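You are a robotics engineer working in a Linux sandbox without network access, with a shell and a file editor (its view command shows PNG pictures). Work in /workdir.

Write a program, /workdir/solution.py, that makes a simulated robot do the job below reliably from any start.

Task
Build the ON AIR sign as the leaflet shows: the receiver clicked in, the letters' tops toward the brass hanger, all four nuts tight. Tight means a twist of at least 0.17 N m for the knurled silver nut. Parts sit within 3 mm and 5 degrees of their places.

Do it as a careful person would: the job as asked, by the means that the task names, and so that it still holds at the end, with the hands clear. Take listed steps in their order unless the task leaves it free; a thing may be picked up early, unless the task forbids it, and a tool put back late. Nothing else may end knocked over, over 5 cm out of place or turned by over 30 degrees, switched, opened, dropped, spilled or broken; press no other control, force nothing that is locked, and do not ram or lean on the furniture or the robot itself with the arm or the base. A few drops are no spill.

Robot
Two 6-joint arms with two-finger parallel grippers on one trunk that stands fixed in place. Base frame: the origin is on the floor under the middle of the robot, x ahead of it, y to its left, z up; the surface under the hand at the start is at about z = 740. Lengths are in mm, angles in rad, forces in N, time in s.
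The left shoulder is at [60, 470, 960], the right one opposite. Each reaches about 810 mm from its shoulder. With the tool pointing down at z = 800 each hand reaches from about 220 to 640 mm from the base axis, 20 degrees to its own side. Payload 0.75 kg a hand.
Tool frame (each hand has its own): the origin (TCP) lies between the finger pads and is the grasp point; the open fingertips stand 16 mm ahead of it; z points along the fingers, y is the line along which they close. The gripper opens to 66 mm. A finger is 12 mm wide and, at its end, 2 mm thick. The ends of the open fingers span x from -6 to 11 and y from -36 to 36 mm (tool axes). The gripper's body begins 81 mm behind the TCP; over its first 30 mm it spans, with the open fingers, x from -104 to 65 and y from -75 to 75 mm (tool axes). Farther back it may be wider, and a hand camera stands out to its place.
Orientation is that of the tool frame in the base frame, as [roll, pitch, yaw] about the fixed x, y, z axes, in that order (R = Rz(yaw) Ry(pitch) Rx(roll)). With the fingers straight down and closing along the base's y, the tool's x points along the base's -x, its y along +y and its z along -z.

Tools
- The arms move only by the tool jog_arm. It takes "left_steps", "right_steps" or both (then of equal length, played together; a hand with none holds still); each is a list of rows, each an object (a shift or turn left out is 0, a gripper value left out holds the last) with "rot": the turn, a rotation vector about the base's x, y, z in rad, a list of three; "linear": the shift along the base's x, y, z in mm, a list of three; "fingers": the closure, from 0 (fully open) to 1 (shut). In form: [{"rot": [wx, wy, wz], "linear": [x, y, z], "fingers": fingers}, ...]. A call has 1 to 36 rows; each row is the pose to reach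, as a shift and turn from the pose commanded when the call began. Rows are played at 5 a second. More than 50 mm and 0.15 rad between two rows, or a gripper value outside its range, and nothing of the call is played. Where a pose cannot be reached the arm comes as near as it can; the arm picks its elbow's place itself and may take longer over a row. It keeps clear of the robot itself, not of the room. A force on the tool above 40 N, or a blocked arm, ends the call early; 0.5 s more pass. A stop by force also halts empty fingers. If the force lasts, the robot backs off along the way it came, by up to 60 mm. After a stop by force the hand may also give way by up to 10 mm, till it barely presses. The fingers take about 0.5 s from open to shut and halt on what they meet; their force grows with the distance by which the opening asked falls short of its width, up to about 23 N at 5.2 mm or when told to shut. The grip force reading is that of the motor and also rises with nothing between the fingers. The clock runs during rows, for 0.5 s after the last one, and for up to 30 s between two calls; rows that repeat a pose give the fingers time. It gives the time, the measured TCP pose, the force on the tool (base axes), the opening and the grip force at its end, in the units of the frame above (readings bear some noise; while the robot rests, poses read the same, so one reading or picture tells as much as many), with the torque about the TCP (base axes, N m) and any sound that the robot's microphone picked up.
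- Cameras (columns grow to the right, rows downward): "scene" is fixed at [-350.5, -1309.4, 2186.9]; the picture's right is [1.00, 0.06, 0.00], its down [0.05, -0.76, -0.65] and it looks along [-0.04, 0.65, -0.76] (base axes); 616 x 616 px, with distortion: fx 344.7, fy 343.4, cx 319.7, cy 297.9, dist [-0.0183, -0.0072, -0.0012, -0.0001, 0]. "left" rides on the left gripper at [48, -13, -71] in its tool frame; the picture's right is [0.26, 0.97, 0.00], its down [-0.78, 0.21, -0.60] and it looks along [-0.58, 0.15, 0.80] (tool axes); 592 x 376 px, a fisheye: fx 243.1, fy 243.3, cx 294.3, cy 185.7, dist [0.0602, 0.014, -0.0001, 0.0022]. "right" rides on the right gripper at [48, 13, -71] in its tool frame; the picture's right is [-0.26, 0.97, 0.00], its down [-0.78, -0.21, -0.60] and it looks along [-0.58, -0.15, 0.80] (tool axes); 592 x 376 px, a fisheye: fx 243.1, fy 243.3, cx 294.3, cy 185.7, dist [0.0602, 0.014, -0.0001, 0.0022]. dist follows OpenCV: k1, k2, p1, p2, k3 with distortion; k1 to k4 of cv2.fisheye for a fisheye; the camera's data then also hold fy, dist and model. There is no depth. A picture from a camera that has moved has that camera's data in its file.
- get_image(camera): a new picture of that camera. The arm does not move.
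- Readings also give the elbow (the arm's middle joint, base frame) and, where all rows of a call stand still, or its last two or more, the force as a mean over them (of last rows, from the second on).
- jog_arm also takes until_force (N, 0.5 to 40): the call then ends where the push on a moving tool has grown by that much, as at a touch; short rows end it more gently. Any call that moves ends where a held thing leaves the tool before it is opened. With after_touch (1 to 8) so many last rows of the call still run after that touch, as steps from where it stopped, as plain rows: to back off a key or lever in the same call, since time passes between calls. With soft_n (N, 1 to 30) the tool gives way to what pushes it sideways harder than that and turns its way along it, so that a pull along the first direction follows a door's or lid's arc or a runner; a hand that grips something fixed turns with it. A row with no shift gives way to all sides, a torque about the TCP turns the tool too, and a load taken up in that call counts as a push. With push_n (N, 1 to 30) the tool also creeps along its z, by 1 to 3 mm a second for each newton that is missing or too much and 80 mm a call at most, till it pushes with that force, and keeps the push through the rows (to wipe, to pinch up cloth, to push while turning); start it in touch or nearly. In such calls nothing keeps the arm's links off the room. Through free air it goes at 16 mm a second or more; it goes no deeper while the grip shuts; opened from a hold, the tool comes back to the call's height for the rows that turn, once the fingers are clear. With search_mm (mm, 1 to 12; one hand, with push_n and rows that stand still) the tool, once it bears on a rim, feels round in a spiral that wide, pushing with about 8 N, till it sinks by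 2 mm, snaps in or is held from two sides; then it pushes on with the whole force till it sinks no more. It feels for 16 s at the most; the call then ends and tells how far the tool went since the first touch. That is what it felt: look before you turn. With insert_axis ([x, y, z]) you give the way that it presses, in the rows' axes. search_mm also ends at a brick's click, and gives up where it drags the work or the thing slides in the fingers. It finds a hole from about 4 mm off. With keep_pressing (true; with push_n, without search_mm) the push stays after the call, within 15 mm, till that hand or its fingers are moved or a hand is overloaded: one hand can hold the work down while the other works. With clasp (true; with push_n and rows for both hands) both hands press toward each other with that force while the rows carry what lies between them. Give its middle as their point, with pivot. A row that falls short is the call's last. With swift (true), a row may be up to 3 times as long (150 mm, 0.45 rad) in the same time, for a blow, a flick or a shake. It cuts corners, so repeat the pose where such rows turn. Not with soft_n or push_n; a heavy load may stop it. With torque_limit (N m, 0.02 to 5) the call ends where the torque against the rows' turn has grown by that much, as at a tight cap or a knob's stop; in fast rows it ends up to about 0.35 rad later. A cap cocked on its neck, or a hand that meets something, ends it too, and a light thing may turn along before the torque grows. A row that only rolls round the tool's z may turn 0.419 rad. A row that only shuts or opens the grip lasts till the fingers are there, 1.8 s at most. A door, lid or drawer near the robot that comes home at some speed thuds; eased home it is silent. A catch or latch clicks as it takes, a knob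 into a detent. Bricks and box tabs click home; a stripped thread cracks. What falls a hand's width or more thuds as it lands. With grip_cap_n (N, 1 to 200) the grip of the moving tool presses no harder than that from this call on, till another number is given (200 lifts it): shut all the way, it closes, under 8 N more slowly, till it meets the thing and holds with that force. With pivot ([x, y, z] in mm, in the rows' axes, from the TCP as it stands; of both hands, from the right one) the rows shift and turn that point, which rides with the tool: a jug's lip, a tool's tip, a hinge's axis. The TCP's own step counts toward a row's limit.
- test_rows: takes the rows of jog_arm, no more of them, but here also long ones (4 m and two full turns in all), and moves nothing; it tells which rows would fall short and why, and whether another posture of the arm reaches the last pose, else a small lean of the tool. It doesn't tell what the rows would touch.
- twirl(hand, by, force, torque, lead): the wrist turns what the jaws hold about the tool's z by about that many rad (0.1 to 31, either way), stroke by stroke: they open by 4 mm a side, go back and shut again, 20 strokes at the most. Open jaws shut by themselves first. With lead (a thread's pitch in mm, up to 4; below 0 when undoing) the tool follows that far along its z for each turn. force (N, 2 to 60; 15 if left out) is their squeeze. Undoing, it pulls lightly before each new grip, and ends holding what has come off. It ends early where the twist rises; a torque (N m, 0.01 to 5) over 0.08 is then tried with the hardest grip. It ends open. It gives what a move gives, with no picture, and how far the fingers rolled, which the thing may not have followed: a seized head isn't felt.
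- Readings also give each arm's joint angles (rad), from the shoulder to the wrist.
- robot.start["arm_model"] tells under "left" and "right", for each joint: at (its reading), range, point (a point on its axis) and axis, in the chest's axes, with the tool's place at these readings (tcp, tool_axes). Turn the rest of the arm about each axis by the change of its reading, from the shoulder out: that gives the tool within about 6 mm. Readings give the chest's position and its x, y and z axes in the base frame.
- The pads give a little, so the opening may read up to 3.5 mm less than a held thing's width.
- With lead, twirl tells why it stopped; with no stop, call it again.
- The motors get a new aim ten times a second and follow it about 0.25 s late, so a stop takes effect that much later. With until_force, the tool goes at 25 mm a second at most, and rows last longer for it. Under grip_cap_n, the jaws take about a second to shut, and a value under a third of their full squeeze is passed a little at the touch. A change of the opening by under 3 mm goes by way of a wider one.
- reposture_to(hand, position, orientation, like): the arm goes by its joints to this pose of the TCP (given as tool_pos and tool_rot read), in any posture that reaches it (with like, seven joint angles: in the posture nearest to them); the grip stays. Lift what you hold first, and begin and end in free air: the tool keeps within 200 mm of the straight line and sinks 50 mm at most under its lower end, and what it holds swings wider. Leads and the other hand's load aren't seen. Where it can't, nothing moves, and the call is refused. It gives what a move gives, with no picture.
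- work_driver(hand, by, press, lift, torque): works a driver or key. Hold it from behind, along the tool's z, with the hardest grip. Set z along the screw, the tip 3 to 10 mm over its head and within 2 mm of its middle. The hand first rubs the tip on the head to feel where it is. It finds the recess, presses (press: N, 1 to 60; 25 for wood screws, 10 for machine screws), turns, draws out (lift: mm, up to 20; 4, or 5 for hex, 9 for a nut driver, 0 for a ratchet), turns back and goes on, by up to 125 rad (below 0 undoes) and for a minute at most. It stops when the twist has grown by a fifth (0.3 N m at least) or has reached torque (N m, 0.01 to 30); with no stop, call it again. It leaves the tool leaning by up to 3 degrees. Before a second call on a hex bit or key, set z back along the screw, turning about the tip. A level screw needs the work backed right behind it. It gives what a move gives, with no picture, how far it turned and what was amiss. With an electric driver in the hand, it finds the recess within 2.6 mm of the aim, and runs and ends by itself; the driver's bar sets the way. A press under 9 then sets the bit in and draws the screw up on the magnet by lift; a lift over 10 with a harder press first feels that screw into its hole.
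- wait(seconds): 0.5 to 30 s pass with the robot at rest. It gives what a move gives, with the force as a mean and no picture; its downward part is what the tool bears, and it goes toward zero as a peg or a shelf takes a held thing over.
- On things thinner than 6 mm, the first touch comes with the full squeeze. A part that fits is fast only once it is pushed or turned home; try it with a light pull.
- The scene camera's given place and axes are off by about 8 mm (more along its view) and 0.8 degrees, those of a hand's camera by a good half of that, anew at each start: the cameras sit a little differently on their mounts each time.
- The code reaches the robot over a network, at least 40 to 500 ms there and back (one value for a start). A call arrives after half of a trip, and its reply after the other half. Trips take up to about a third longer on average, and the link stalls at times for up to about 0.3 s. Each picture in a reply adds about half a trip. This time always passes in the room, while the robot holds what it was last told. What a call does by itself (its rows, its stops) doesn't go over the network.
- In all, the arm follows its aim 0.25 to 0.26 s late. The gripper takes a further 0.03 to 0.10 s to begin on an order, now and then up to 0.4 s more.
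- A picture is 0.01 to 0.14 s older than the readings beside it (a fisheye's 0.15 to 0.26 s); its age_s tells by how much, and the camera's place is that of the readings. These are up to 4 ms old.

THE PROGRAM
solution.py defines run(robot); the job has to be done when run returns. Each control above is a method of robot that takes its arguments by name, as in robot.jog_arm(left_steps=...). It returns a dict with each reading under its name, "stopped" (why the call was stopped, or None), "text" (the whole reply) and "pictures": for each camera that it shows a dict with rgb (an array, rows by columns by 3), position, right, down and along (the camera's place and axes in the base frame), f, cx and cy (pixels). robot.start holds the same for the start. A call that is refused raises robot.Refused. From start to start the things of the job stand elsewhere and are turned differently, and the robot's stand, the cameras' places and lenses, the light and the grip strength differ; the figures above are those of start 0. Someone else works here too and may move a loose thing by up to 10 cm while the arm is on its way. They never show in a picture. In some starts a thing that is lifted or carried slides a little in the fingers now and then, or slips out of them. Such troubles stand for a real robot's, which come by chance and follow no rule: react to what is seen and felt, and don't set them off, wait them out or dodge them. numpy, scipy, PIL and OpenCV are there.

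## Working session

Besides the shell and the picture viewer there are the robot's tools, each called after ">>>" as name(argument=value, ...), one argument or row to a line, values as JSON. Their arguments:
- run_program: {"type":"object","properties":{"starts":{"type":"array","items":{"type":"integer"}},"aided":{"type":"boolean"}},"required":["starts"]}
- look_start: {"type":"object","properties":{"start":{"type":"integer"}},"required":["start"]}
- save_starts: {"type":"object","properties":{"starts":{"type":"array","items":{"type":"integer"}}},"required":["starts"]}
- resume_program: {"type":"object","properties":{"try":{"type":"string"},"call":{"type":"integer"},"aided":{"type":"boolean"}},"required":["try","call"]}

Start 0 reads:
t: 0.0
left_tool_pos: [350.9, 33.4, 996.7]
left_tool_rot: [3.122, -0.014, 3.136]
left_wrist_force: [1.1, -0.1, 0.5]
left_moment: [0.06, 0.0, -0.03]
left_finger_gap: 66.0
left_finger_force: 0.0
left_joint angles: [0.983, 0.663, 0.0, 0.785, 0.002, 1.716, 0.977]
left_elbow: [188.0, 277.0, 1159.9]
right_tool_pos: [394.7, -293.9, 1037.1]
right_tool_rot: [-3.131, -0.019, -3.14]
right_wrist_force: [0.5, 0.0, 0.3]
right_moment: [-0.01, 0.01, 0.01]
right_finger_gap: 66.0
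right_finger_force: 0.1
right_joint angles: [0.485, 0.079, 0.0, 1.55, 0.0, 1.534, 0.482]
right_elbow: [132.9, -430.9, 1254.0]
chest position: [0.1, -0.1, 960.0]
chest axes: [[1.0, -0.0002, 0.0], [0.0002, 1.0, 0.0], [0.0, 0.0, 1.0]]
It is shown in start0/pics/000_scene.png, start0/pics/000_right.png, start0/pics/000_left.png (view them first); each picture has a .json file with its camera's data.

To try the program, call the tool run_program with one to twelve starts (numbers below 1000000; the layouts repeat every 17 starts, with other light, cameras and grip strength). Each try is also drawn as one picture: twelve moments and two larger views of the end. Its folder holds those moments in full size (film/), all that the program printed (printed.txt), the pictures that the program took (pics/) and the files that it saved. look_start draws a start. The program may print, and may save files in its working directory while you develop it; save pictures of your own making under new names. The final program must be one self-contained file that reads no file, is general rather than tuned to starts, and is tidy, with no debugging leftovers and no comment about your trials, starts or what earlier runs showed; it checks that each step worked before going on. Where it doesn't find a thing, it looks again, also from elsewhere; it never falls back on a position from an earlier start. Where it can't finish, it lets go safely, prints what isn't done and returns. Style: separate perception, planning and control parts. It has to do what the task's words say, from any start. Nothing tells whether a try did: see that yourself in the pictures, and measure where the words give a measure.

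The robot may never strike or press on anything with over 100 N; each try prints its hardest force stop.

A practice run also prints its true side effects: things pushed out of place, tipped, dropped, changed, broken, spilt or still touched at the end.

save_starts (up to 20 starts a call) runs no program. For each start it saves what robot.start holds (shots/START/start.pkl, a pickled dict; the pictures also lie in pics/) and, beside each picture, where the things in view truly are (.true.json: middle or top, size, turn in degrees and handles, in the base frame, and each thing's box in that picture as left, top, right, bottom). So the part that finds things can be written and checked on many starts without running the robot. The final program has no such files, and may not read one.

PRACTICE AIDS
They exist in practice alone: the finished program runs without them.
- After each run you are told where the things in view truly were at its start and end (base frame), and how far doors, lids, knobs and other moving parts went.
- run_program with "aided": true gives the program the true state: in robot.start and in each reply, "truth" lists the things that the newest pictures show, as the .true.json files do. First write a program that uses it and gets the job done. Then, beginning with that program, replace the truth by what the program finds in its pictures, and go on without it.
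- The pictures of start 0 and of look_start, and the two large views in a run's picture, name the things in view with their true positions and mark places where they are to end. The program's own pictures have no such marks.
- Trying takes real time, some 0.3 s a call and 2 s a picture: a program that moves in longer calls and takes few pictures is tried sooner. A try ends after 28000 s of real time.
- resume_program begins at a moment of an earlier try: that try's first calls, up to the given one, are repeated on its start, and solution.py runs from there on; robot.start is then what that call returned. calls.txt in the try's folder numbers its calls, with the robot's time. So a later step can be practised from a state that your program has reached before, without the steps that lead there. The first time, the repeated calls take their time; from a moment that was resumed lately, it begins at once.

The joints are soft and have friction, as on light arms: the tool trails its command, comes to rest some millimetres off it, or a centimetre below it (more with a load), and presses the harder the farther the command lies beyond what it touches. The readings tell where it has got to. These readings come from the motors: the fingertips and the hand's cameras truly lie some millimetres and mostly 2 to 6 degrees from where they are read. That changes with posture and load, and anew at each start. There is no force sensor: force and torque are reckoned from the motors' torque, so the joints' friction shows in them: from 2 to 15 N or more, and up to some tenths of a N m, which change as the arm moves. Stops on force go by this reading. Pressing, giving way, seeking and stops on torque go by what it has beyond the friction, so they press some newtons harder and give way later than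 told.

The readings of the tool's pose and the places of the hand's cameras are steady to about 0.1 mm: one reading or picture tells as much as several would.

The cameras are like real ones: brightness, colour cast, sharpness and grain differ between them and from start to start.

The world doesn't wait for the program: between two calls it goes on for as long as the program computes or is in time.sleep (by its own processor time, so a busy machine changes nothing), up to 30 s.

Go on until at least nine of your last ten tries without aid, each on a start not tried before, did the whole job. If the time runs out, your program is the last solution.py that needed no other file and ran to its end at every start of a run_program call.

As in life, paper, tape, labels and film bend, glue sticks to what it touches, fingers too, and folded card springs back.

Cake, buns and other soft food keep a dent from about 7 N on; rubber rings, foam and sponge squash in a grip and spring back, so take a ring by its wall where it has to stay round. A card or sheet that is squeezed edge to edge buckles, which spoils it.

```bash
cd /workdir; ls -laR . | head -50; cat start0/pics/*.json; nproc; python3 -c "import cv2, scipy, numpy; print(cv2.__version__, scipy.__version__, numpy.__version__)"; pip list 2>/dev/null
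```

```text
.:
total 16
drwxr-xr-x  4 agent agent 4096 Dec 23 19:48 .
drwxr-xr-x 22 root  root  4096 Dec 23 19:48 ..
drwxr-xr-x  2 agent agent 4096 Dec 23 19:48 pics
drwxr-xr-x  3 agent agent 4096 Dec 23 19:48 start0

./pics:
total 8
drwxr-xr-x 2 agent agent 4096 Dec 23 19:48 .
drwxr-xr-x 4 agent agent 4096 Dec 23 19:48 ..

./start0:
total 12
drwxr-xr-x 3 agent agent 4096 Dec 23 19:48 .
drwxr-xr-x 4 agent agent 4096 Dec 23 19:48 ..
drwxr-xr-x 2 agent agent 4096 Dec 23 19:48 pics

./start0/pics:
total 1256
drwxr-xr-x 2 agent agent   4096 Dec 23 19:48 .
drwxr-xr-x 3 agent agent   4096 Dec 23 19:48 ..
-rw-r--r-- 1 agent agent    269 Jan  1  1970 000_left.json
-rw-r--r-- 1 agent agent 378745 Jan  1  1970 000_left.png
-rw-r--r-- 1 agent agent    272 Jan  1  1970 000_right.json
-rw-r--r-- 1 agent agent 326401 Jan  1  1970 000_right.png
-rw-r--r-- 1 agent agent    278 Jan  1  1970 000_scene.json
-rw-r--r-- 1 agent agent 557052 Jan  1  1970 000_scene.png
{"position": [303.3, 19.1, 1068.9], "right": [-0.2505, 0.9678, 0.0213], "down": [0.7856, 0.1903, 0.5888], "along": [0.5659, 0.1643, -0.808], "f": 243.1, "cx": 294.3, "cy": 185.7, "fy": 243.3, "dist": [0.0602, 0.014, -0.0001, 0.0022], "model": "fisheye", "age_s": 0.227}{"position": [347.6, -280.5, 1109.0], "right": [0.2543, 0.967, -0.0155], "down": [0.7878, -0.1978, 0.5833], "along": [0.561, -0.1606, -0.8121], "f": 243.1, "cx": 294.3, "cy": 185.7, "fy": 243.3, "dist": [0.0602, 0.014, -0.0001, 0.0022], "model": "fisheye", "age_s": 0.177}{"position": [-350.5, -1309.4, 2186.9], "right": [0.9979, 0.0646, 0.0], "down": [0.0492, -0.7604, -0.6476], "along": [-0.0418, 0.6462, -0.762], "f": 344.7, "cx": 319.7, "cy": 297.9, "fy": 343.4, "dist": [-0.0183, -0.0072, -0.0012, -0.0001, 0], "model": "radial", "age_s": 0.122}2
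4.12.0 1.16.1 2.3.5
```

View /workdir/start0/pics/000_scene.png

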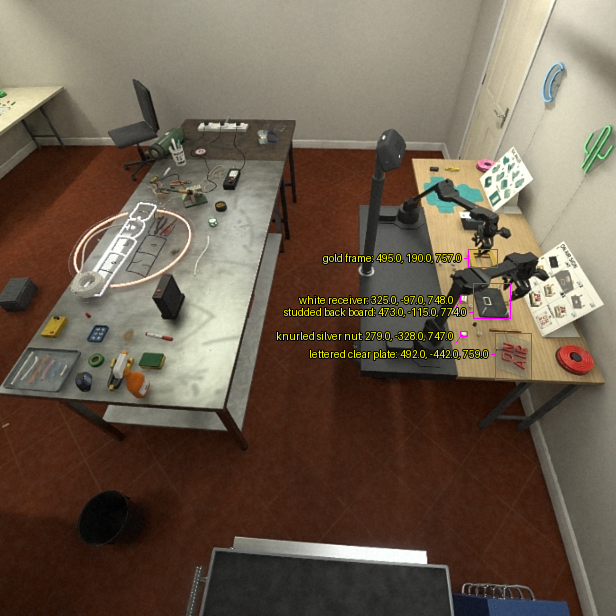

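View /workdir/start0/pics/000_left.png

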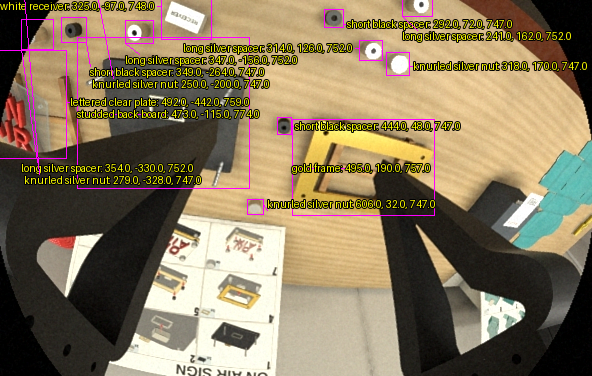

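View /workdir/start0/pics/000_right.png

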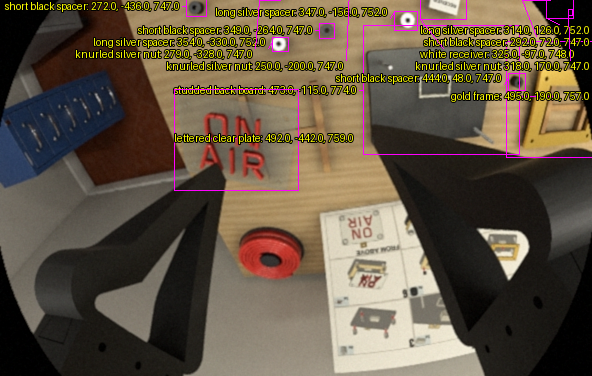

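>>> save_starts(
  starts=[0,1,2,3,4,5,6,7,8,9,10,11,12,13,14,15,16],
)

```text
shots/0: start.pkl, pics/000_scene.true.json, pics/000_right.true.json, pics/000_left.true.json
shots/1: start.pkl, pics/000_scene.true.json, pics/000_right.true.json, pics/000_left.true.json
shots/2: start.pkl, pics/000_scene.true.json, pics/000_right.true.json, pics/000_left.true.json
shots/3: start.pkl, pics/000_scene.true.json, pics/000_right.true.json, pics/000_left.true.json
shots/4: start.pkl, pics/000_scene.true.json, pics/000_right.true.json, pics/000_left.true.json
shots/5: start.pkl, pics/000_scene.true.json, pics/000_right.true.json, pics/000_left.true.json
shots/6: start.pkl, pics/000_scene.true.json, pics/000_right.true.json, pics/000_left.true.json
shots/7: start.pkl, pics/000_scene.true.json, pics/000_right.true.json, pics/000_left.true.json
shots/8: start.pkl, pics/000_scene.true.json, pics/000_right.true.json, pics/000_left.true.json
shots/9: start.pkl, pics/000_scene.true.json, pics/000_right.true.json, pics/000_left.true.json
shots/10: start.pkl, pics/000_scene.true.json, pics/000_right.true.json, pics/000_left.true.json
shots/11: start.pkl, pics/000_scene.true.json, pics/000_right.true.json, pics/000_left.true.json
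shots/12: start.pkl, pics/000_scene.true.json, pics/000_right.true.json, pics/000_left.true.json
shots/13: start.pkl, pics/000_scene.true.json, pics/000_right.true.json, pics/000_left.true.json
shots/14: start.pkl, pics/000_scene.true.json, pics/000_right.true.json, pics/000_left.true.json
shots/15: start.pkl, pics/000_scene.true.json, pics/000_right.true.json, pics/000_left.true.json
shots/16: start.pkl, pics/000_scene.true.json, pics/000_right.true.json, pics/000_left.true.json
```

```bash
cd /workdir; ls -R shots/0; for c in scene left right; do cat shots/0/pics/000_$c.true.json; echo; echo; done; python3 -c "
import pickle
d=pickle.load(open('shots/0/start.pkl','rb'))
for k,v in d.items():
    if k=='pictures':
        for c,p in v.items(): print(c,{a:(b if a!='rgb' else b.shape) for a,b in p.items()})
    else: print(k,':',v)
"
```

```text
shots/0:
pics
start.pkl

shots/0/pics:
000_left.json
000_left.png
000_left.true.json
000_right.json
000_right.png
000_right.true.json
000_scene.json
000_scene.png
000_scene.true.json
{"time_s": 0.0, "things": [{"name": "studded back board", "centre": [473.0, -115.0, 774.0], "size": [200.0, 174.0, 69.0], "yaw": -91.0, "tilt": 0, "foot_top_z": [740.0, 809.0], "box": [473, 283, 510, 318]}, {"name": "gold frame", "centre": [495.0, 190.0, 757.0], "size": [200.0, 150.0, 5.0], "yaw": -90.0, "tilt": 0, "foot_top_z": [754.0, 759.0], "box": [468, 249, 497, 267]}, {"name": "lettered clear plate", "centre": [492.0, -442.0, 759.0], "size": [200.0, 150.0, 17.0], "yaw": 72.0, "tilt": 5, "foot_top_z": [740.0, 779.0], "box": [495, 333, 531, 379]}, {"name": "long silver spacer", "centre": [314.0, 126.0, 752.0], "size": [19.0, 18.0, 25.0], "yaw": -136.0, "tilt": 0, "foot_top_z": [740.0, 765.0]}, {"name": "short black spacer", "centre": [292.0, 72.0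, 747.0], "size": [19.0, 18.0, 14.0], "yaw": -123.0, "tilt": 0, "foot_top_z": [740.0, 754.0]}, {"name": "long silver spacer", "centre": [347.0, -156.0, 752.0], "size": [19.0, 18.0, 25.0], "yaw": 145.0, "tilt": 0, "foot_top_z": [740.0, 765.0]}, {"name": "short black spacer", "centre": [349.0, -264.0, 747.0], "size": [19.0, 18.0, 14.0], "yaw": -14.0, "tilt": 0, "foot_top_z": [740.0, 754.0]}, {"name": "long silver spacer", "centre": [241.0, 162.0, 752.0], "size": [19.0, 18.0, 25.0], "yaw": -100.0, "tilt": 0, "foot_top_z": [740.0, 765.0]}, {"name": "short black spacer", "centre": [444.0, 48.0, 747.0], "size": [19.0, 18.0, 14.0], "yaw": -152.0, "tilt": 0, "foot_top_z": [740.0, 754.0]}, {"name": "long silver spacer", "centre": [354.0, -330.0, 752.0], "size": [19.0, 18.0, 25.0], "yaw": -100.0, "tilt": 0, "foot_top_z": [740.0, 765.0]}, {"name": "short black spacer", "centre": [272.0, -436.0, 747.0], "size": [19.0, 18.0, 14.0], "yaw": -129.0, "tilt": 0, "foot_top_z": [740.0, 754.0]}, {"name": "white receiver", "centre": [325.0, -97.0, 748.0], "size": [44.0, 24.0, 17.0], "yaw": -106.0, "tilt": 0, "foot_top_z": [740.0, 757.0], "box": [460, 295, 467, 303]}, {"name": "knurled silver nut", "centre": [318.0, 170.0, 747.0], "size": [25.0, 25.0, 14.0], "yaw": -9.0, "tilt": 0, "foot_top_z": [740.0, 754.0]}, {"name": "knurled silver nut", "centre": [279.0, -328.0, 747.0], "size": [25.0, 25.0, 14.0], "yaw": 93.0, "tilt": 0, "foot_top_z": [740.0, 754.0], "box": [460, 331, 467, 336]}, {"name": "knurled silver nut", "centre": [606.0, 32.0, 747.0], "size": [25.0, 25.0, 14.0], "yaw": 114.0, "tilt": 0, "foot_top_z": [740.0, 754.0]}, {"name": "knurled silver nut", "centre": [250.0, -200.0, 747.0], "size": [25.0, 25.0, 14.0], "yaw": 160.0, "tilt": 0, "foot_top_z": [740.0, 754.0]}]}

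{"time_s": 0.0, "things": [{"name": "studded back board", "centre": [473.0, -115.0, 774.0], "size": [200.0, 174.0, 69.0], "yaw": -91.0, "tilt": 0, "foot_top_z": [740.0, 809.0], "box": [77, 37, 249, 188]}, {"name": "gold frame", "centre": [495.0, 190.0, 757.0], "size": [200.0, 150.0, 5.0], "yaw": -90.0, "tilt": 0, "foot_top_z": [754.0, 759.0], "box": [292, 119, 434, 215]}, {"name": "lettered clear plate", "centre": [492.0, -442.0, 759.0], "size": [200.0, 150.0, 17.0], "yaw": 72.0, "tilt": 5, "foot_top_z": [740.0, 779.0], "box": [-10, 50, 66, 158]}, {"name": "long silver spacer", "centre": [314.0, 126.0, 752.0], "size": [19.0, 18.0, 25.0], "yaw": -136.0, "tilt": 0, "foot_top_z": [740.0, 765.0], "box": [359, 40, 382, 60]}, {"name": "short black spacer", "centre": [292.0, 72.0, 747.0], "size": [19.0, 18.0, 14.0], "yaw": -123.0, "tilt": 0, "foot_top_z": [740.0, 754.0], "box": [324, 9, 343, 27]}, {"name": "long silver spacer", "centre": [347.0, -156.0, 752.0], "size": [19.0, 18.0, 25.0], "yaw": 145.0, "tilt": 0, "foot_top_z": [740.0, 765.0], "box": [125, 20, 153, 43]}, {"name": "short black spacer", "centre": [349.0, -264.0, 747.0], "size": [19.0, 18.0, 14.0], "yaw": -14.0, "tilt": 0, "foot_top_z": [740.0, 754.0], "box": [61, 17, 86, 42]}, {"name": "long silver spacer", "centre": [241.0, 162.0, 752.0], "size": [19.0, 18.0, 25.0], "yaw": -100.0, "tilt": 0, "foot_top_z": [740.0, 765.0], "box": [402, -7, 432, 16]}, {"name": "short black spacer", "centre": [444.0, 48.0, 747.0], "size": [19.0, 18.0, 14.0], "yaw": -152.0, "tilt": 0, "foot_top_z": [740.0, 754.0], "box": [277, 117, 291, 134]}, {"name": "long silver spacer", "centre": [354.0, -330.0, 752.0], "size": [19.0, 18.0, 25.0], "yaw": -100.0, "tilt": 0, "foot_top_z": [740.0, 765.0], "box": [21, 19, 53, 49]}, {"name": "short black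 spacer", "centre": [272.0, -436.0, 747.0], "size": [19.0, 18.0, 14.0], "yaw": -129.0, "tilt": 0, "foot_top_z": [740.0, 754.0]}, {"name": "white receiver", "centre": [325.0, -97.0, 748.0], "size": [44.0, 24.0, 17.0], "yaw": -106.0, "tilt": 0, "foot_top_z": [740.0, 757.0], "box": [161, -5, 211, 39]}, {"name": "knurled silver nut", "centre": [318.0, 170.0, 747.0], "size": [25.0, 25.0, 14.0], "yaw": -9.0, "tilt": 0, "foot_top_z": [740.0, 754.0], "box": [386, 52, 409, 75]}, {"name": "knurled silver nut", "centre": [279.0, -328.0, 747.0], "size": [25.0, 25.0, 14.0], "yaw": 93.0, "tilt": 0, "foot_top_z": [740.0, 754.0], "box": [24, -41, 54, -4]}, {"name": "knurled silver nut", "centre": [606.0, 32.0, 747.0], "size": [25.0, 25.0, 14.0], "yaw": 114.0, "tilt": 0, "foot_top_z": [740.0, 754.0], "box": [247, 199, 263, 214]}, {"name": "knurled silver nut", "centre": [250.0, -200.0, 747.0], "size": [25.0, 25.0, 14.0], "yaw": 160.0, "tilt": 0, "foot_top_z": [740.0, 754.0], "box": [92, -70, 134, -31]}]}

{"time_s": 0.0, "things": [{"name": "studded back board", "centre": [473.0, -115.0, 774.0], "size": [200.0, 174.0, 69.0], "yaw": -91.0, "tilt": 0, "foot_top_z": [740.0, 809.0], "box": [363, 25, 519, 154]}, {"name": "gold frame", "centre": [495.0, 190.0, 757.0], "size": [200.0, 150.0, 5.0], "yaw": -90.0, "tilt": 0, "foot_top_z": [754.0, 759.0], "box": [506, 41, 599, 157]}, {"name": "lettered clear plate", "centre": [492.0, -442.0, 759.0], "size": [200.0, 150.0, 17.0], "yaw": 72.0, "tilt": 5, "foot_top_z": [740.0, 779.0], "box": [174, 89, 298, 190]}, {"name": "long silver spacer", "centre": [314.0, 126.0, 752.0], "size": [19.0, 18.0, 25.0], "yaw": -136.0, "tilt": 0, "foot_top_z": [740.0, 765.0], "box": [546, -12, 573, 18]}, {"name": "short black spacer", "centre": [292.0, 72.0, 747.0], "size":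 [19.0, 18.0, 14.0], "yaw": -123.0, "tilt": 0, "foot_top_z": [740.0, 754.0], "box": [522, -29, 550, 0]}, {"name": "long silver spacer", "centre": [347.0, -156.0, 752.0], "size": [19.0, 18.0, 25.0], "yaw": 145.0, "tilt": 0, "foot_top_z": [740.0, 765.0], "box": [394, 11, 417, 30]}, {"name": "short black spacer", "centre": [349.0, -264.0, 747.0], "size": [19.0, 18.0, 14.0], "yaw": -14.0, "tilt": 0, "foot_top_z": [740.0, 754.0], "box": [319, 23, 334, 38]}, {"name": "long silver spacer", "centre": [241.0, 162.0, 752.0], "size": [19.0, 18.0, 25.0], "yaw": -100.0, "tilt": 0, "foot_top_z": [740.0, 765.0]}, {"name": "short black spacer", "centre": [444.0, 48.0, 747.0], "size": [19.0, 18.0, 14.0], "yaw": -152.0, "tilt": 0, "foot_top_z": [740.0, 754.0], "box": [508, 73, 525, 90]}, {"name": "long silver spacer", "centre": [354.0, -330.0, 752.0], "size": [19.0, 18.0, 25.0], "yaw": -100.0, "tilt": 0, "foot_top_z": [740.0, 765.0], "box": [272, 37, 288, 51]}, {"name": "short black spacer", "centre": [272.0, -436.0, 747.0], "size": [19.0, 18.0, 14.0], "yaw": -129.0, "tilt": 0, "foot_top_z": [740.0, 754.0], "box": [186, -1, 206, 16]}, {"name": "white receiver", "centre": [325.0, -97.0, 748.0], "size": [44.0, 24.0, 17.0], "yaw": -106.0, "tilt": 0, "foot_top_z": [740.0, 757.0], "box": [420, -13, 466, 19]}, {"name": "knurled silver nut", "centre": [318.0, 170.0, 747.0], "size": [25.0, 25.0, 14.0], "yaw": -9.0, "tilt": 0, "foot_top_z": [740.0, 754.0], "box": [568, 9, 572, 15]}, {"name": "knurled silver nut", "centre": [279.0, -328.0, 747.0], "size": [25.0, 25.0, 14.0], "yaw": 93.0, "tilt": 0, "foot_top_z": [740.0, 754.0], "box": [259, -21, 280, 0]}, {"name": "knurled silver nut", "centre": [606.0, 32.0, 747.0], "size": [25.0, 25.0, 14.0], "yaw": 114.0, "tilt": 0, "foot_top_z": [740.0, 754.0]},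 {"name": "knurled silver nut", "centre": [250.0, -200.0, 747.0], "size": [25.0, 25.0, 14.0], "yaw": 160.0, "tilt": 0, "foot_top_z": [740.0, 754.0], "box": [350, -60, 376, -36]}]}

stopped : None
text : t: 0.0
left_tool_pos: [350.9, 33.4, 996.7]
left_tool_rot: [3.122, -0.014, 3.136]
left_wrist_force: [1.1, -0.1, 0.5]
left_moment: [0.06, 0.0, -0.03]
left_finger_gap: 66.0
left_finger_force: 0.0
left_joint angles: [0.983, 0.663, 0.0, 0.785, 0.002, 1.716, 0.977]
left_elbow: [188.0, 277.0, 1159.9]
right_tool_pos: [394.7, -293.9, 1037.1]
right_tool_rot: [-3.131, -0.019, -3.14]
right_wrist_force: [0.5, 0.0, 0.3]
right_moment: [-0.01, 0.01, 0.01]
right_finger_gap: 66.0
right_finger_force: 0.1
right_joint angles: [0.485, 0.079, 0.0, 1.55, 0.0, 1.534, 0.482]
right_elbow: [132.9, -430.9, 1254.0]
chest position: [0.1, -0.1, 960.0]
chest axes: [[1.0, -0.0002, 0.0], [0.0002, 1.0, 0.0], [0.0, 0.0, 1.0]]
t : 0.0
left_tool_pos : [350.9, 33.4, 996.7]
left_tool_rot : [3.122, -0.014, 3.136]
left_wrist_force : [1.1, -0.1, 0.5]
left_moment : [0.06, 0.0, -0.03]
left_finger_gap : 66.0
left_finger_force : 0.0
left_joint angles : [0.983, 0.663, 0.0, 0.785, 0.002, 1.716, 0.977]
left_elbow : [188.0, 277.0, 1159.9]
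right_tool_pos : [394.7, -293.9, 1037.1]
right_tool_rot : [-3.131, -0.019, -3.14]
right_wrist_force : [0.5, 0.0, 0.3]
right_moment : [-0.01, 0.01, 0.01]
right_finger_gap : 66.0
right_finger_force : 0.1
right_joint angles : [0.485, 0.079, 0.0, 1.55, 0.0, 1.534, 0.482]
right_elbow : [132.9, -430.9, 1254.0]
chest position : [0.1, -0.1, 960.0]
chest axes : [[1.0, -0.0002, 0.0], [0.0002, 1.0, 0.0], [0.0, 0.0, 1.0]]
scene {'position': array([ -350.5, -1309.4,  2186.9]), 'right': array([0.9979, 0.0646, 0.    ]), 'down': array([ 0.0492, -0.7604, -0.6476]), 'along': array([-0.0418,  0.6462, -0.762 ]), 'f': 344.7, 'cx': 319.7, 'cy': 297.9, 'fy': 343.4, 'dist': array([-0.0183, -0.0072, -0.0012, -0.0001,  0.    ]), 'model': 'radial', 'age_s': 0.122, 'rgb': (616, 616, 3)}
right {'position': array([ 347.6, -280.5, 1109. ]), 'right': array([ 0.2543,  0.967 , -0.0155]), 'down': array([ 0.7878, -0.1978,  0.5833]), 'along': array([ 0.561 , -0.1606, -0.8121]), 'f': 243.1, 'cx': 294.3, 'cy': 185.7, 'fy': 243.3, 'dist': array([ 0.0602,  0.014 , -0.0001,  0.0022]), 'model': 'fisheye', 'age_s': 0.177, 'rgb': (376, 592, 3)}
left {'position': array([ 303.3,   19.1, 1068.9]), 'right': array([-0.2505,  0.9678,  0.0213]), 'down': array([0.7856, 0.1903, 0.5888]), 'along': array([ 0.5659,  0.1643, -0.808 ]), 'f': 243.1, 'cx': 294.3, 'cy': 185.7, 'fy': 243.3, 'dist': array([ 0.0602,  0.014 , -0.0001,  0.0022]), 'model': 'fisheye', 'age_s': 0.227, 'rgb': (376, 592, 3)}
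arm_model : {'left': {'at': [0.98279, 0.66253, 0.0, 0.78627, 0.00122, 1.71653, 0.97686], 'range': [[-3.05433, 3.05433], [-1.81514, 1.22173], [0.0, 0.0], [0.03491, 3.10669], [-3.05433, 3.05433], [-1.8326, 2.19911], [-3.05433, 3.05433]], 'point': [[60.0, 470.0, -48.1], [60.0, 470.0, 0.0], [60.0, 470.0, 0.0], [188.4, 277.4, 199.9], [298.5, 112.2, 224.3], [353.6, 29.6, 236.4], [352.1, 31.6, 131.7]], 'axis': [[0.0, 0.0, -1.0], [0.832, 0.5547, 0.0], [0.0, 0.0, 0.0], [0.832, 0.5547, 0.0], [-0.5506, 0.8259, -0.1218], [0.8321, 0.5546, -0.0011], [0.014, -0.019, 0.9997]], 'slides': [False, False, False, False, False, False, False], 'tcp': [350.8, 33.4, 36.8], 'tool_axes': [[-0.9999, 0.0051, 0.0134], [0.0053, 0.9998, 0.019], [-0.0133, 0.019, -0.9997]]}, 'right': {'at': [0.48468, 0.07889, 0.0, 1.55073, 0.00035, 1.5338, 0.48171], 'range': [[-3.05433, 3.05433], [-1.81514, 1.22173], [0.0, 0.0], [0.03491, 3.10669], [-3.05433, 3.05433], [-1.8326, 2.19911], [-3.05433, 3.05433]], 'point': [[60.0, -470.0, -48.0], [60.0, -470.0, 0.0], [60.0, -470.0, 0.0], [133.5, -431.3, 294.4], [310.1, -338.3, 282.6], [398.4, -291.8, 276.7], [396.4, -292.8, 172.0]], 'axis': [[0.0, 0.0, 1.0], [-0.466, 0.8848, 0.0], [0.0, 0.0, 0.0], [-0.466, 0.8848, 0.0], [0.8833, 0.4652, -0.0588], [-0.4659, 0.8848, 0.0003], [-0.0195, -0.0099, -0.9998]], 'slides': [False, False, False, False, False, False, False], 'tcp': [394.6, -293.7, 77.0], 'tool_axes': [[-0.9998, -0.0021, 0.0187], [-0.0023, 0.9999, -0.0098], [-0.0187, -0.0099, -0.9998]]}}
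```

```bash
cd /workdir; mkdir -p tmp; cat > view.py <<'E'
import sys, cv2, numpy as np
def montage(files, out, cols=2, scale=1.0, rot=False):
    ims=[cv2.imread(f) for f in files]
    if rot: ims=[i[::-1,::-1] for i in ims]
    ims=[cv2.resize(i,None,fx=scale,fy=scale,interpolation=cv2.INTER_CUBIC) for i in ims]
    h=max(i.shape[0] for i in ims); w=max(i.shape[1] for i in ims)
    rows=(len(ims)+cols-1)//cols
    M=np.zeros((rows*h,cols*w,3),np.uint8)
    for k,i in enumerate(ims):
        M[(k//cols)*h:(k//cols)*h+i.shape[0],(k%cols)*w:(k%cols)*w+i.shape[1]]=i
        cv2.putText(M,files[k].split('/')[-1][:-4],((k%cols)*w+4,(k//cols)*h+14),0,0.45,(0,255,255),1)
    cv2.imwrite(out,M)
if __name__=='__main__':
    montage(sys.argv[4:],sys.argv[1],int(sys.argv[2]),float(sys.argv[3]))
E
python3 - <<'E'
import json,glob
for s in range(17):
    d=json.load(open(f'/workdir/shots/{s}/pics/000_scene.true.json'))
    print('--',s)
    import pickle
    p=pickle.load(open(f'/workdir/shots/{s}/start.pkl','rb'))
    print(p['left_tool_pos'],p['right_tool_pos'],p['chest position'],p['arm_model']['left']['point'][1])
    g={}
    for t in d['things']:
        g.setdefault(t['name'],[]).append(t)
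    for n,ts in g.items():
        print(' ',n,ts[0]['size'],ts[0]['foot_top_z'],[ (int(t['centre'][0]),int(t['centre'][1]))+((t['yaw'],t['tilt']) if len(ts)==1 else ()) for t in ts])
E
python3 -c "
import sys; sys.path.insert(0,'/workdir')
from view import montage
montage(['/workdir/shots/0/pics/000_left.png','/workdir/shots/0/pics/000_right.png'],'/workdir/tmp/a.png',1,2,True)"
```

```text
-- 0
[350.9, 33.4, 996.7] [394.7, -293.9, 1037.1] [0.1, -0.1, 960.0] [60.0, 470.0, 0.0]
  studded back board [200.0, 174.0, 69.0] [740.0, 809.0] [(473, -115, -91.0, 0)]
  gold frame [200.0, 150.0, 5.0] [754.0, 759.0] [(495, 190, -90.0, 0)]
  lettered clear plate [200.0, 150.0, 17.0] [740.0, 779.0] [(492, -442, 72.0, 5)]
  long silver spacer [19.0, 18.0, 25.0] [740.0, 765.0] [(314, 126), (347, -156), (241, 162), (354, -330)]
  short black spacer [19.0, 18.0, 14.0] [740.0, 754.0] [(292, 72), (349, -264), (444, 48), (272, -436)]
  white receiver [44.0, 24.0, 17.0] [740.0, 757.0] [(325, -97, -106.0, 0)]
  knurled silver nut [25.0, 25.0, 14.0] [740.0, 754.0] [(318, 170), (279, -328), (606, 32), (250, -200)]
-- 1
[332.2, 121.3, 987.5] [357.4, -216.4, 1042.2] [0.1, -0.3, 960.1] [60.0, 470.0, 0.0]
  studded back board [200.0, 174.0, 69.0] [740.0, 809.0] [(509, -26, 130.0, 0)]
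  gold frame [200.0, 150.0, 5.0] [754.0, 759.0] [(545, 240, -90.0, 0)]
  lettered clear plate [200.0, 150.0, 17.0] [740.0, 778.0] [(467, -407, -83.0, 6)]
  long silver spacer [19.0, 18.0, 25.0] [740.0, 765.0] [(351, 180), (302, 28), (389, -190), (306, 97)]
  short black spacer [19.0, 18.0, 14.0] [740.0, 754.0] [(424, 248), (377, -421), (343, 56), (321, -291)]
  white receiver [44.0, 24.0, 17.0] [740.0, 757.0] [(333, -50, -103.0, 0)]
  knurled silver nut [25.0, 25.0, 14.0] [740.0, 754.0] [(363, 238), (408, -370), (298, 189), (343, -227)]
-- 2
[334.7, 114.1, 1000.1] [427.1, -280.0, 1025.9] [0.1, -0.2, 960.2] [60.0, 470.0, 0.0]
  studded back board [200.0, 174.0, 69.0] [740.0, 809.0] [(437, -80, -90.0, 0)]
  gold frame [200.0, 150.0, 5.0] [754.0, 759.0] [(495, 190, -90.0, 0)]
  lettered clear plate [200.0, 150.0, 17.0] [740.0, 782.0] [(552, -422, -79.0, 7)]
  long silver spacer [19.0, 18.0, 25.0] [740.0, 765.0] [(371, 177), (291, -361), (358, 137)]
  short black spacer [19.0, 18.0, 14.0] [740.0, 754.0] [(319, 44), (263, -205), (278, -63), (275, -424)]
  white receiver [44.0, 24.0, 17.0] [740.0, 757.0] [(354, -300, 41.0, 0)]
  knurled silver nut [25.0, 25.0, 14.0] [740.0, 754.0] [(286, 208), (488, -247), (369, 84), (308, -129)]
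  studio sign leaflet [420.0, 193.0, 265.0] [740.0, 1005.0] [(713, 32, -91.0, 0)]
-- 3
[327.7, 133.2, 1013.5] [309.6, -170.4, 1073.9] [-0.0, -0.0, 960.0] [60.0, 470.0, 0.0]
  studded back board [200.0, 174.0, 69.0] [740.0, 809.0] [(457, 32, 85.0, 0)]
  gold frame [200.0, 150.0, 5.0] [754.0, 759.0] [(495, 290, -90.0, 0)]
  lettered clear plate [200.0, 150.0, 17.0] [740.0, 784.0] [(460, -316, 33.0, 7)]
  long silver spacer [19.0, 18.0, 25.0] [740.0, 765.0] [(590, 113), (600, -54), (296, 287), (499, -114)]
  short black spacer [19.0, 18.0, 14.0] [740.0, 754.0] [(437, 433), (292, -209), (325, 32), (236, -122)]
  white receiver [44.0, 24.0, 17.0] [740.0, 757.0] [(347, 211, -40.0, 0)]
  knurled silver nut [25.0, 25.0, 14.0] [740.0, 754.0] [(271, 239), (583, 25), (302, 152), (301, -295)]
-- 4
[282.4, 62.0, 1043.0] [355.9, -217.5, 986.9] [-0.1, 0.0, 959.9] [60.0, 470.0, 0.0]
  studded back board [200.0, 174.0, 69.0] [740.0, 809.0] [(543, 20, -5.0, 0)]
  gold frame [200.0, 150.0, 5.0] [754.0, 759.0] [(545, 340, -90.0, 0)]
  lettered clear plate [200.0, 150.0, 17.0] [740.0, 777.0] [(428, -187, -174.0, 6)]
  long silver spacer [19.0, 18.0, 25.0] [740.0, 765.0] [(359, 133), (290, 6), (358, 203), (377, -350)]
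  short black spacer [19.0, 18.0, 14.0] [740.0, 754.0] [(490, 176), (419, -360), (338, 310), (288, -309)]
  white receiver [44.0, 24.0, 17.0] [740.0, 757.0] [(352, 56, 141.0, 0)]
  knurled silver nut [25.0, 25.0, 14.0] [740.0, 754.0] [(299, 167), (350, 2), (386, 360), (347, -55)]
-- 5
[335.0, 112.8, 1012.7] [315.5, -159.4, 1070.2] [-0.1, -0.0, 959.8] [60.0, 470.0, 0.0]
  studded back board [200.0, 174.0, 69.0] [740.0, 809.0] [(475, 46, -98.0, 0)]
  gold frame [200.0, 150.0, 5.0] [754.0, 759.0] [(545, 340, -90.0, 0)]
  lettered clear plate [200.0, 150.0, 17.0] [740.0, 778.0] [(525, -291, -171.0, 7)]
  long silver spacer [19.0, 18.0, 25.0] [740.0, 765.0] [(604, 203), (373, -359), (333, 25), (313, -216)]
  short black spacer [19.0, 18.0, 14.0] [740.0, 754.0] [(439, 223), (398, -239), (414, 280), (294, 75)]
  white receiver [44.0, 24.0, 17.0] [740.0, 757.0] [(315, -86, 119.0, 0)]
  knurled silver nut [25.0, 25.0, 14.0] [740.0, 754.0] [(396, 374), (371, -139), (305, 376), (377, -312)]
-- 6
[349.3, 46.9, 1004.6] [375.9, -283.5, 1061.4] [-0.1, -0.2, 959.9] [60.0, 470.0, 0.0]
  studded back board [200.0, 174.0, 69.0] [740.0, 809.0] [(418, -42, -83.0, 0)]
  gold frame [200.0, 150.0, 5.0] [754.0, 759.0] [(495, 240, -90.0, 0)]
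  lettered clear plate [200.0, 150.0, 17.0] [740.0, 778.0] [(432, -396, 87.0, 6)]
  long silver spacer [19.0, 18.0, 25.0] [740.0, 765.0] [(555, -24), (543, -169), (292, -40), (294, -451)]
  short black spacer [19.0, 18.0, 14.0] [740.0, 754.0] [(254, 118), (487, -193), (334, 217), (341, -201)]
  white receiver [44.0, 24.0, 17.0] [740.0, 757.0] [(274, 24, -11.0, 0)]
  knurled silver nut [25.0, 25.0, 14.0] [740.0, 754.0] [(320, 372), (250, -102), (299, 275), (248, -337)]
-- 7
[396.2, 275.1, 1070.0] [278.5, -75.0, 1047.5] [-0.1, -0.1, 960.1] [60.0, 470.0, 0.0]
  studded back board [200.0, 174.0, 69.0] [740.0, 809.0] [(477, 198, 179.0, 0)]
  gold frame [200.0, 150.0, 5.0] [754.0, 759.0] [(545, 440, -90.0, 0)]
  lettered clear plate [200.0, 150.0, 17.0] [754.0, 771.0] [(542, -149, 113.0, 0)]
  long silver spacer [19.0, 18.0, 25.0] [740.0, 765.0] [(298, 271), (333, -45), (431, 414), (299, -104)]
  short black spacer [19.0, 18.0, 14.0] [740.0, 754.0] [(425, 355), (341, -121), (629, 300), (464, -199)]
  white receiver [44.0, 24.0, 17.0] [740.0, 757.0] [(314, 466, 116.0, 0)]
  knurled silver nut [25.0, 25.0, 14.0] [740.0, 754.0] [(642, 167), (401, 47), (343, 101), (405, -122)]
-- 8
[322.4, 146.3, 1037.9] [318.2, -152.9, 1055.6] [0.1, -0.0, 960.1] [60.0, 470.0, 0.0]
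  studded back board [200.0, 174.0, 69.0] [740.0, 809.0] [(535, -74, -167.0, 0)]
  gold frame [200.0, 150.0, 5.0] [754.0, 759.0] [(545, 240, -90.0, 0)]
  lettered clear plate [200.0, 150.0, 17.0] [754.0, 771.0] [(447, -309, -98.0, 0)]
  long silver spacer [19.0, 18.0, 25.0] [740.0, 765.0] [(409, 279), (341, -121), (435, 118), (325, -360)]
  short black spacer [19.0, 18.0, 14.0] [740.0, 754.0] [(381, -113), (386, -29), (555, 70), (408, -393)]
  white receiver [44.0, 24.0, 17.0] [740.0, 757.0] [(626, 75, -61.0, 0)]
  knurled silver nut [25.0, 25.0, 14.0] [740.0, 754.0] [(411, 375), (296, -145), (358, 174), (320, -9)]
-- 9
[328.1, 132.6, 1041.0] [364.6, -203.9, 1009.4] [0.0, 0.1, 960.2] [60.0, 470.0, 0.0]
  studded back board [200.0, 174.0, 69.0] [740.0, 809.0] [(467, 19, -178.0, 0)]
  gold frame [200.0, 150.0, 5.0] [754.0, 759.0] [(545, 240, -90.0, 0)]
  lettered clear plate [200.0, 150.0, 17.0] [754.0, 771.0] [(513, -366, -138.0, 0)]
  long silver spacer [19.0, 18.0, 25.0] [740.0, 765.0] [(335, 174), (522, -138), (627, 56), (364, -186)]
  short black spacer [19.0, 18.0, 14.0] [740.0, 754.0] [(625, -25), (323, -157), (331, -45), (462, -414)]
  white receiver [44.0, 24.0, 17.0] [740.0, 757.0] [(420, 171, -96.0, 0)]
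  knurled silver nut [25.0, 25.0, 14.0] [740.0, 754.0] [(312, 46), (576, -133), (393, 288), (412, -183)]
-- 10
[414.3, 315.8, 1003.3] [338.9, -95.3, 985.5] [0.1, 0.1, 959.8] [60.0, 470.0, 0.0]
  studded back board [200.0, 174.0, 69.0] [740.0, 809.0] [(433, 74, -84.0, 0)]
  gold frame [200.0, 150.0, 5.0] [754.0, 759.0] [(495, 340, -90.0, 0)]
  lettered clear plate [200.0, 150.0, 17.0] [740.0, 781.0] [(412, -294, -179.0, 8)]
  long silver spacer [19.0, 18.0, 25.0] [740.0, 765.0] [(261, 402), (291, -127), (236, 248), (561, 9)]
  short black spacer [19.0, 18.0, 14.0] [740.0, 754.0] [(516, -73), (388, 279), (361, -280)]
  white receiver [44.0, 24.0, 17.0] [740.0, 757.0] [(281, -41, -26.0, 0)]
  knurled silver nut [25.0, 25.0, 14.0] [740.0, 754.0] [(331, 214), (595, -54), (295, 157), (355, -181)]
  studio sign leaflet [420.0, 193.0, 265.0] [740.0, 1005.0] [(746, 129, -85.0, 0)]
-- 11
[347.9, 55.7, 987.3] [420.8, -289.3, 1003.0] [0.2, 0.0, 960.1] [60.0, 470.0, 0.0]
  studded back board [200.0, 174.0, 69.0] [740.0, 809.0] [(451, -49, -90.0, 0)]
  gold frame [200.0, 150.0, 5.0] [754.0, 759.0] [(495, 190, -90.0, 0)]
  lettered clear plate [200.0, 150.0, 17.0] [754.0, 771.0] [(485, -386, 135.0, 0)]
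  long silver spacer [19.0, 18.0, 25.0] [740.0, 765.0] [(290, -168), (246, -38), (357, 233)]
  short black spacer [19.0, 18.0, 14.0] [740.0, 754.0] [(571, -61), (320, -349), (291, 275), (297, 41)]
  white receiver [44.0, 24.0, 17.0] [740.0, 757.0] [(300, -128, -4.0, 0)]
  knurled silver nut [25.0, 25.0, 14.0] [740.0, 754.0] [(339, 123), (301, -276), (303, -38), (478, -188)]
  studio sign leaflet [420.0, 193.0, 265.0] [740.0, 1005.0] [(735, -109, -93.0, 0)]
-- 12
[327.8, 133.0, 1012.0] [374.9, -181.8, 989.0] [-0.2, 0.0, 960.1] [60.0, 470.0, 0.0]
  studded back board [200.0, 174.0, 69.0] [740.0, 809.0] [(495, 25, -179.0, 0)]
  gold frame [200.0, 150.0, 5.0] [754.0, 759.0] [(545, 290, -90.0, 0)]
  lettered clear plate [200.0, 150.0, 17.0] [739.0, 774.0] [(527, -372, -165.0, 5)]
  long silver spacer [19.0, 18.0, 25.0] [740.0, 765.0] [(446, -150), (548, -123), (641, 110), (363, 59)]
  short black spacer [19.0, 18.0, 14.0] [740.0, 754.0] [(294, 216), (330, -55), (363, -215)]
  white receiver [44.0, 24.0, 17.0] [740.0, 757.0] [(344, 2, -101.0, 0)]
  knurled silver nut [25.0, 25.0, 14.0] [740.0, 754.0] [(386, 180), (610, -256), (379, 332), (328, -133)]
-- 13
[276.8, 84.4, 1074.4] [357.4, -215.8, 1003.8] [-0.1, 0.0, 959.9] [60.0, 470.0, 0.0]
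  studded back board [200.0, 174.0, 69.0] [740.0, 809.0] [(428, -35, -89.0, 0)]
  gold frame [200.0, 150.0, 5.0] [754.0, 759.0] [(495, 240, -90.0, 0)]
  lettered clear plate [200.0, 150.0, 17.0] [740.0, 778.0] [(540, -390, 172.0, 7)]
  long silver spacer [19.0, 18.0, 25.0] [740.0, 765.0] [(546, 35), (285, -223), (237, 224), (359, -236)]
  short black spacer [19.0, 18.0, 14.0] [740.0, 754.0] [(266, -101), (457, -169), (260, 335)]
  white receiver [44.0, 24.0, 17.0] [740.0, 757.0] [(328, 156, 33.0, 0)]
  knurled silver nut [25.0, 25.0, 14.0] [740.0, 754.0] [(358, 256), (298, -282), (352, 321), (303, -4)]
-- 14
[280.4, 71.9, 1068.0] [389.7, -221.9, 1012.5] [0.0, 0.0, 960.1] [60.0, 470.0, 0.0]
  studded back board [200.0, 174.0, 69.0] [740.0, 809.0] [(419, 22, -89.0, 0)]
  gold frame [200.0, 150.0, 5.0] [754.0, 759.0] [(495, 290, -90.0, 0)]
  lettered clear plate [200.0, 150.0, 17.0] [740.0, 784.0] [(421, -315, 97.0, 7)]
  long silver spacer [19.0, 18.0, 25.0] [740.0, 765.0] [(424, -126), (607, -349), (262, 273), (596, -163)]
  short black spacer [19.0, 18.0, 14.0] [740.0, 754.0] [(520, 161), (247, -269), (248, 133), (243, -206)]
  white receiver [44.0, 24.0, 17.0] [740.0, 757.0] [(288, -45, -115.0, 0)]
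  knurled silver nut [25.0, 25.0, 14.0] [740.0, 754.0] [(585, 55), (322, -243), (333, 240), (300, -164)]
-- 15
[280.6, 71.9, 1070.7] [352.1, -225.3, 1079.3] [-0.1, -0.0, 959.9] [60.0, 470.0, 0.0]
  studded back board [200.0, 174.0, 69.0] [740.0, 809.0] [(549, -79, -2.0, 0)]
  gold frame [200.0, 150.0, 5.0] [754.0, 759.0] [(545, 190, -90.0, 0)]
  lettered clear plate [200.0, 150.0, 17.0] [737.0, 786.0] [(321, -483, 5.0, 8)]
  long silver spacer [19.0, 18.0, 25.0] [740.0, 765.0] [(384, -13), (394, -285), (318, 229), (411, 144)]
  short black spacer [19.0, 18.0, 14.0] [740.0, 754.0] [(400, 228), (437, -339), (328, 31), (636, -371)]
  white receiver [44.0, 24.0, 17.0] [740.0, 757.0] [(366, -98, 49.0, 0)]
  knurled silver nut [25.0, 25.0, 14.0] [740.0, 754.0] [(580, 46), (400, -176), (429, 79), (336, -471)]
-- 16
[353.4, 224.3, 1069.2] [326.1, -135.9, 1000.0] [0.0, -0.1, 959.9] [60.0, 470.0, 0.0]
  studded back board [200.0, 174.0, 69.0] [740.0, 809.0] [(482, 72, 89.0, 0)]
  gold frame [200.0, 150.0, 5.0] [754.0, 759.0] [(545, 290, -90.0, 0)]
  lettered clear plate [200.0, 150.0, 17.0] [740.0, 779.0] [(453, -338, 86.0, 6)]
  long silver spacer [19.0, 18.0, 25.0] [740.0, 765.0] [(374, 232), (462, -69), (346, -16), (335, 40)]
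  short black spacer [19.0, 18.0, 14.0] [740.0, 754.0] [(609, 149), (679, -188), (415, 228), (332, -77)]
  white receiver [44.0, 24.0, 17.0] [740.0, 757.0] [(331, 97, -90.0, 0)]
  knurled silver nut [25.0, 25.0, 14.0] [740.0, 754.0] [(324, 234), (295, -18), (423, 363), (326, -145)]
```

View /workdir/tmp/a.png

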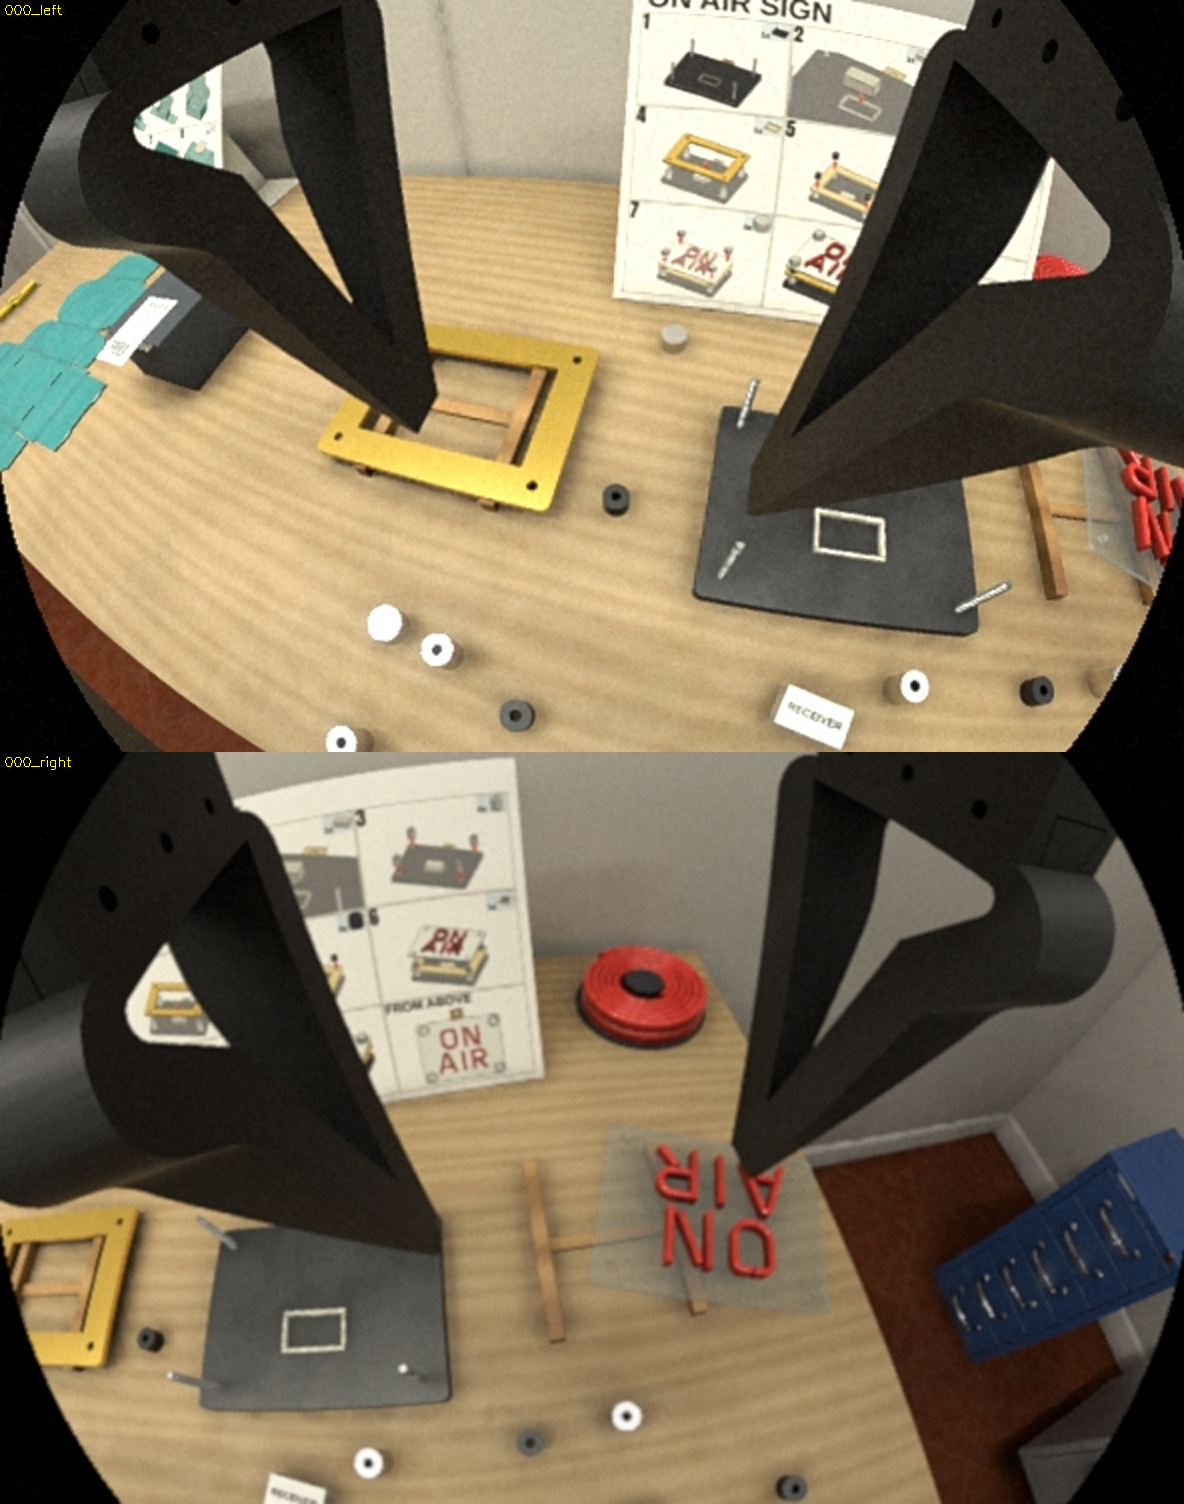

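```bash
cd /workdir; python3 -c "
import sys; sys.path.insert(0,'/workdir')
from view import montage
for k in range(2):
    fs=[]
    for s in range(1+8*k,9+8*k):
        fs+=[f'/workdir/shots/{s}/pics/000_left.png',f'/workdir/shots/{s}/pics/000_right.png']
    montage(fs[:8],f'/workdir/tmp/m{2*k}.png',2,1.25,True)
    montage(fs[8:],f'/workdir/tmp/m{2*k+1}.png',2,1.25,True)
"
```

```text
(no output)
```

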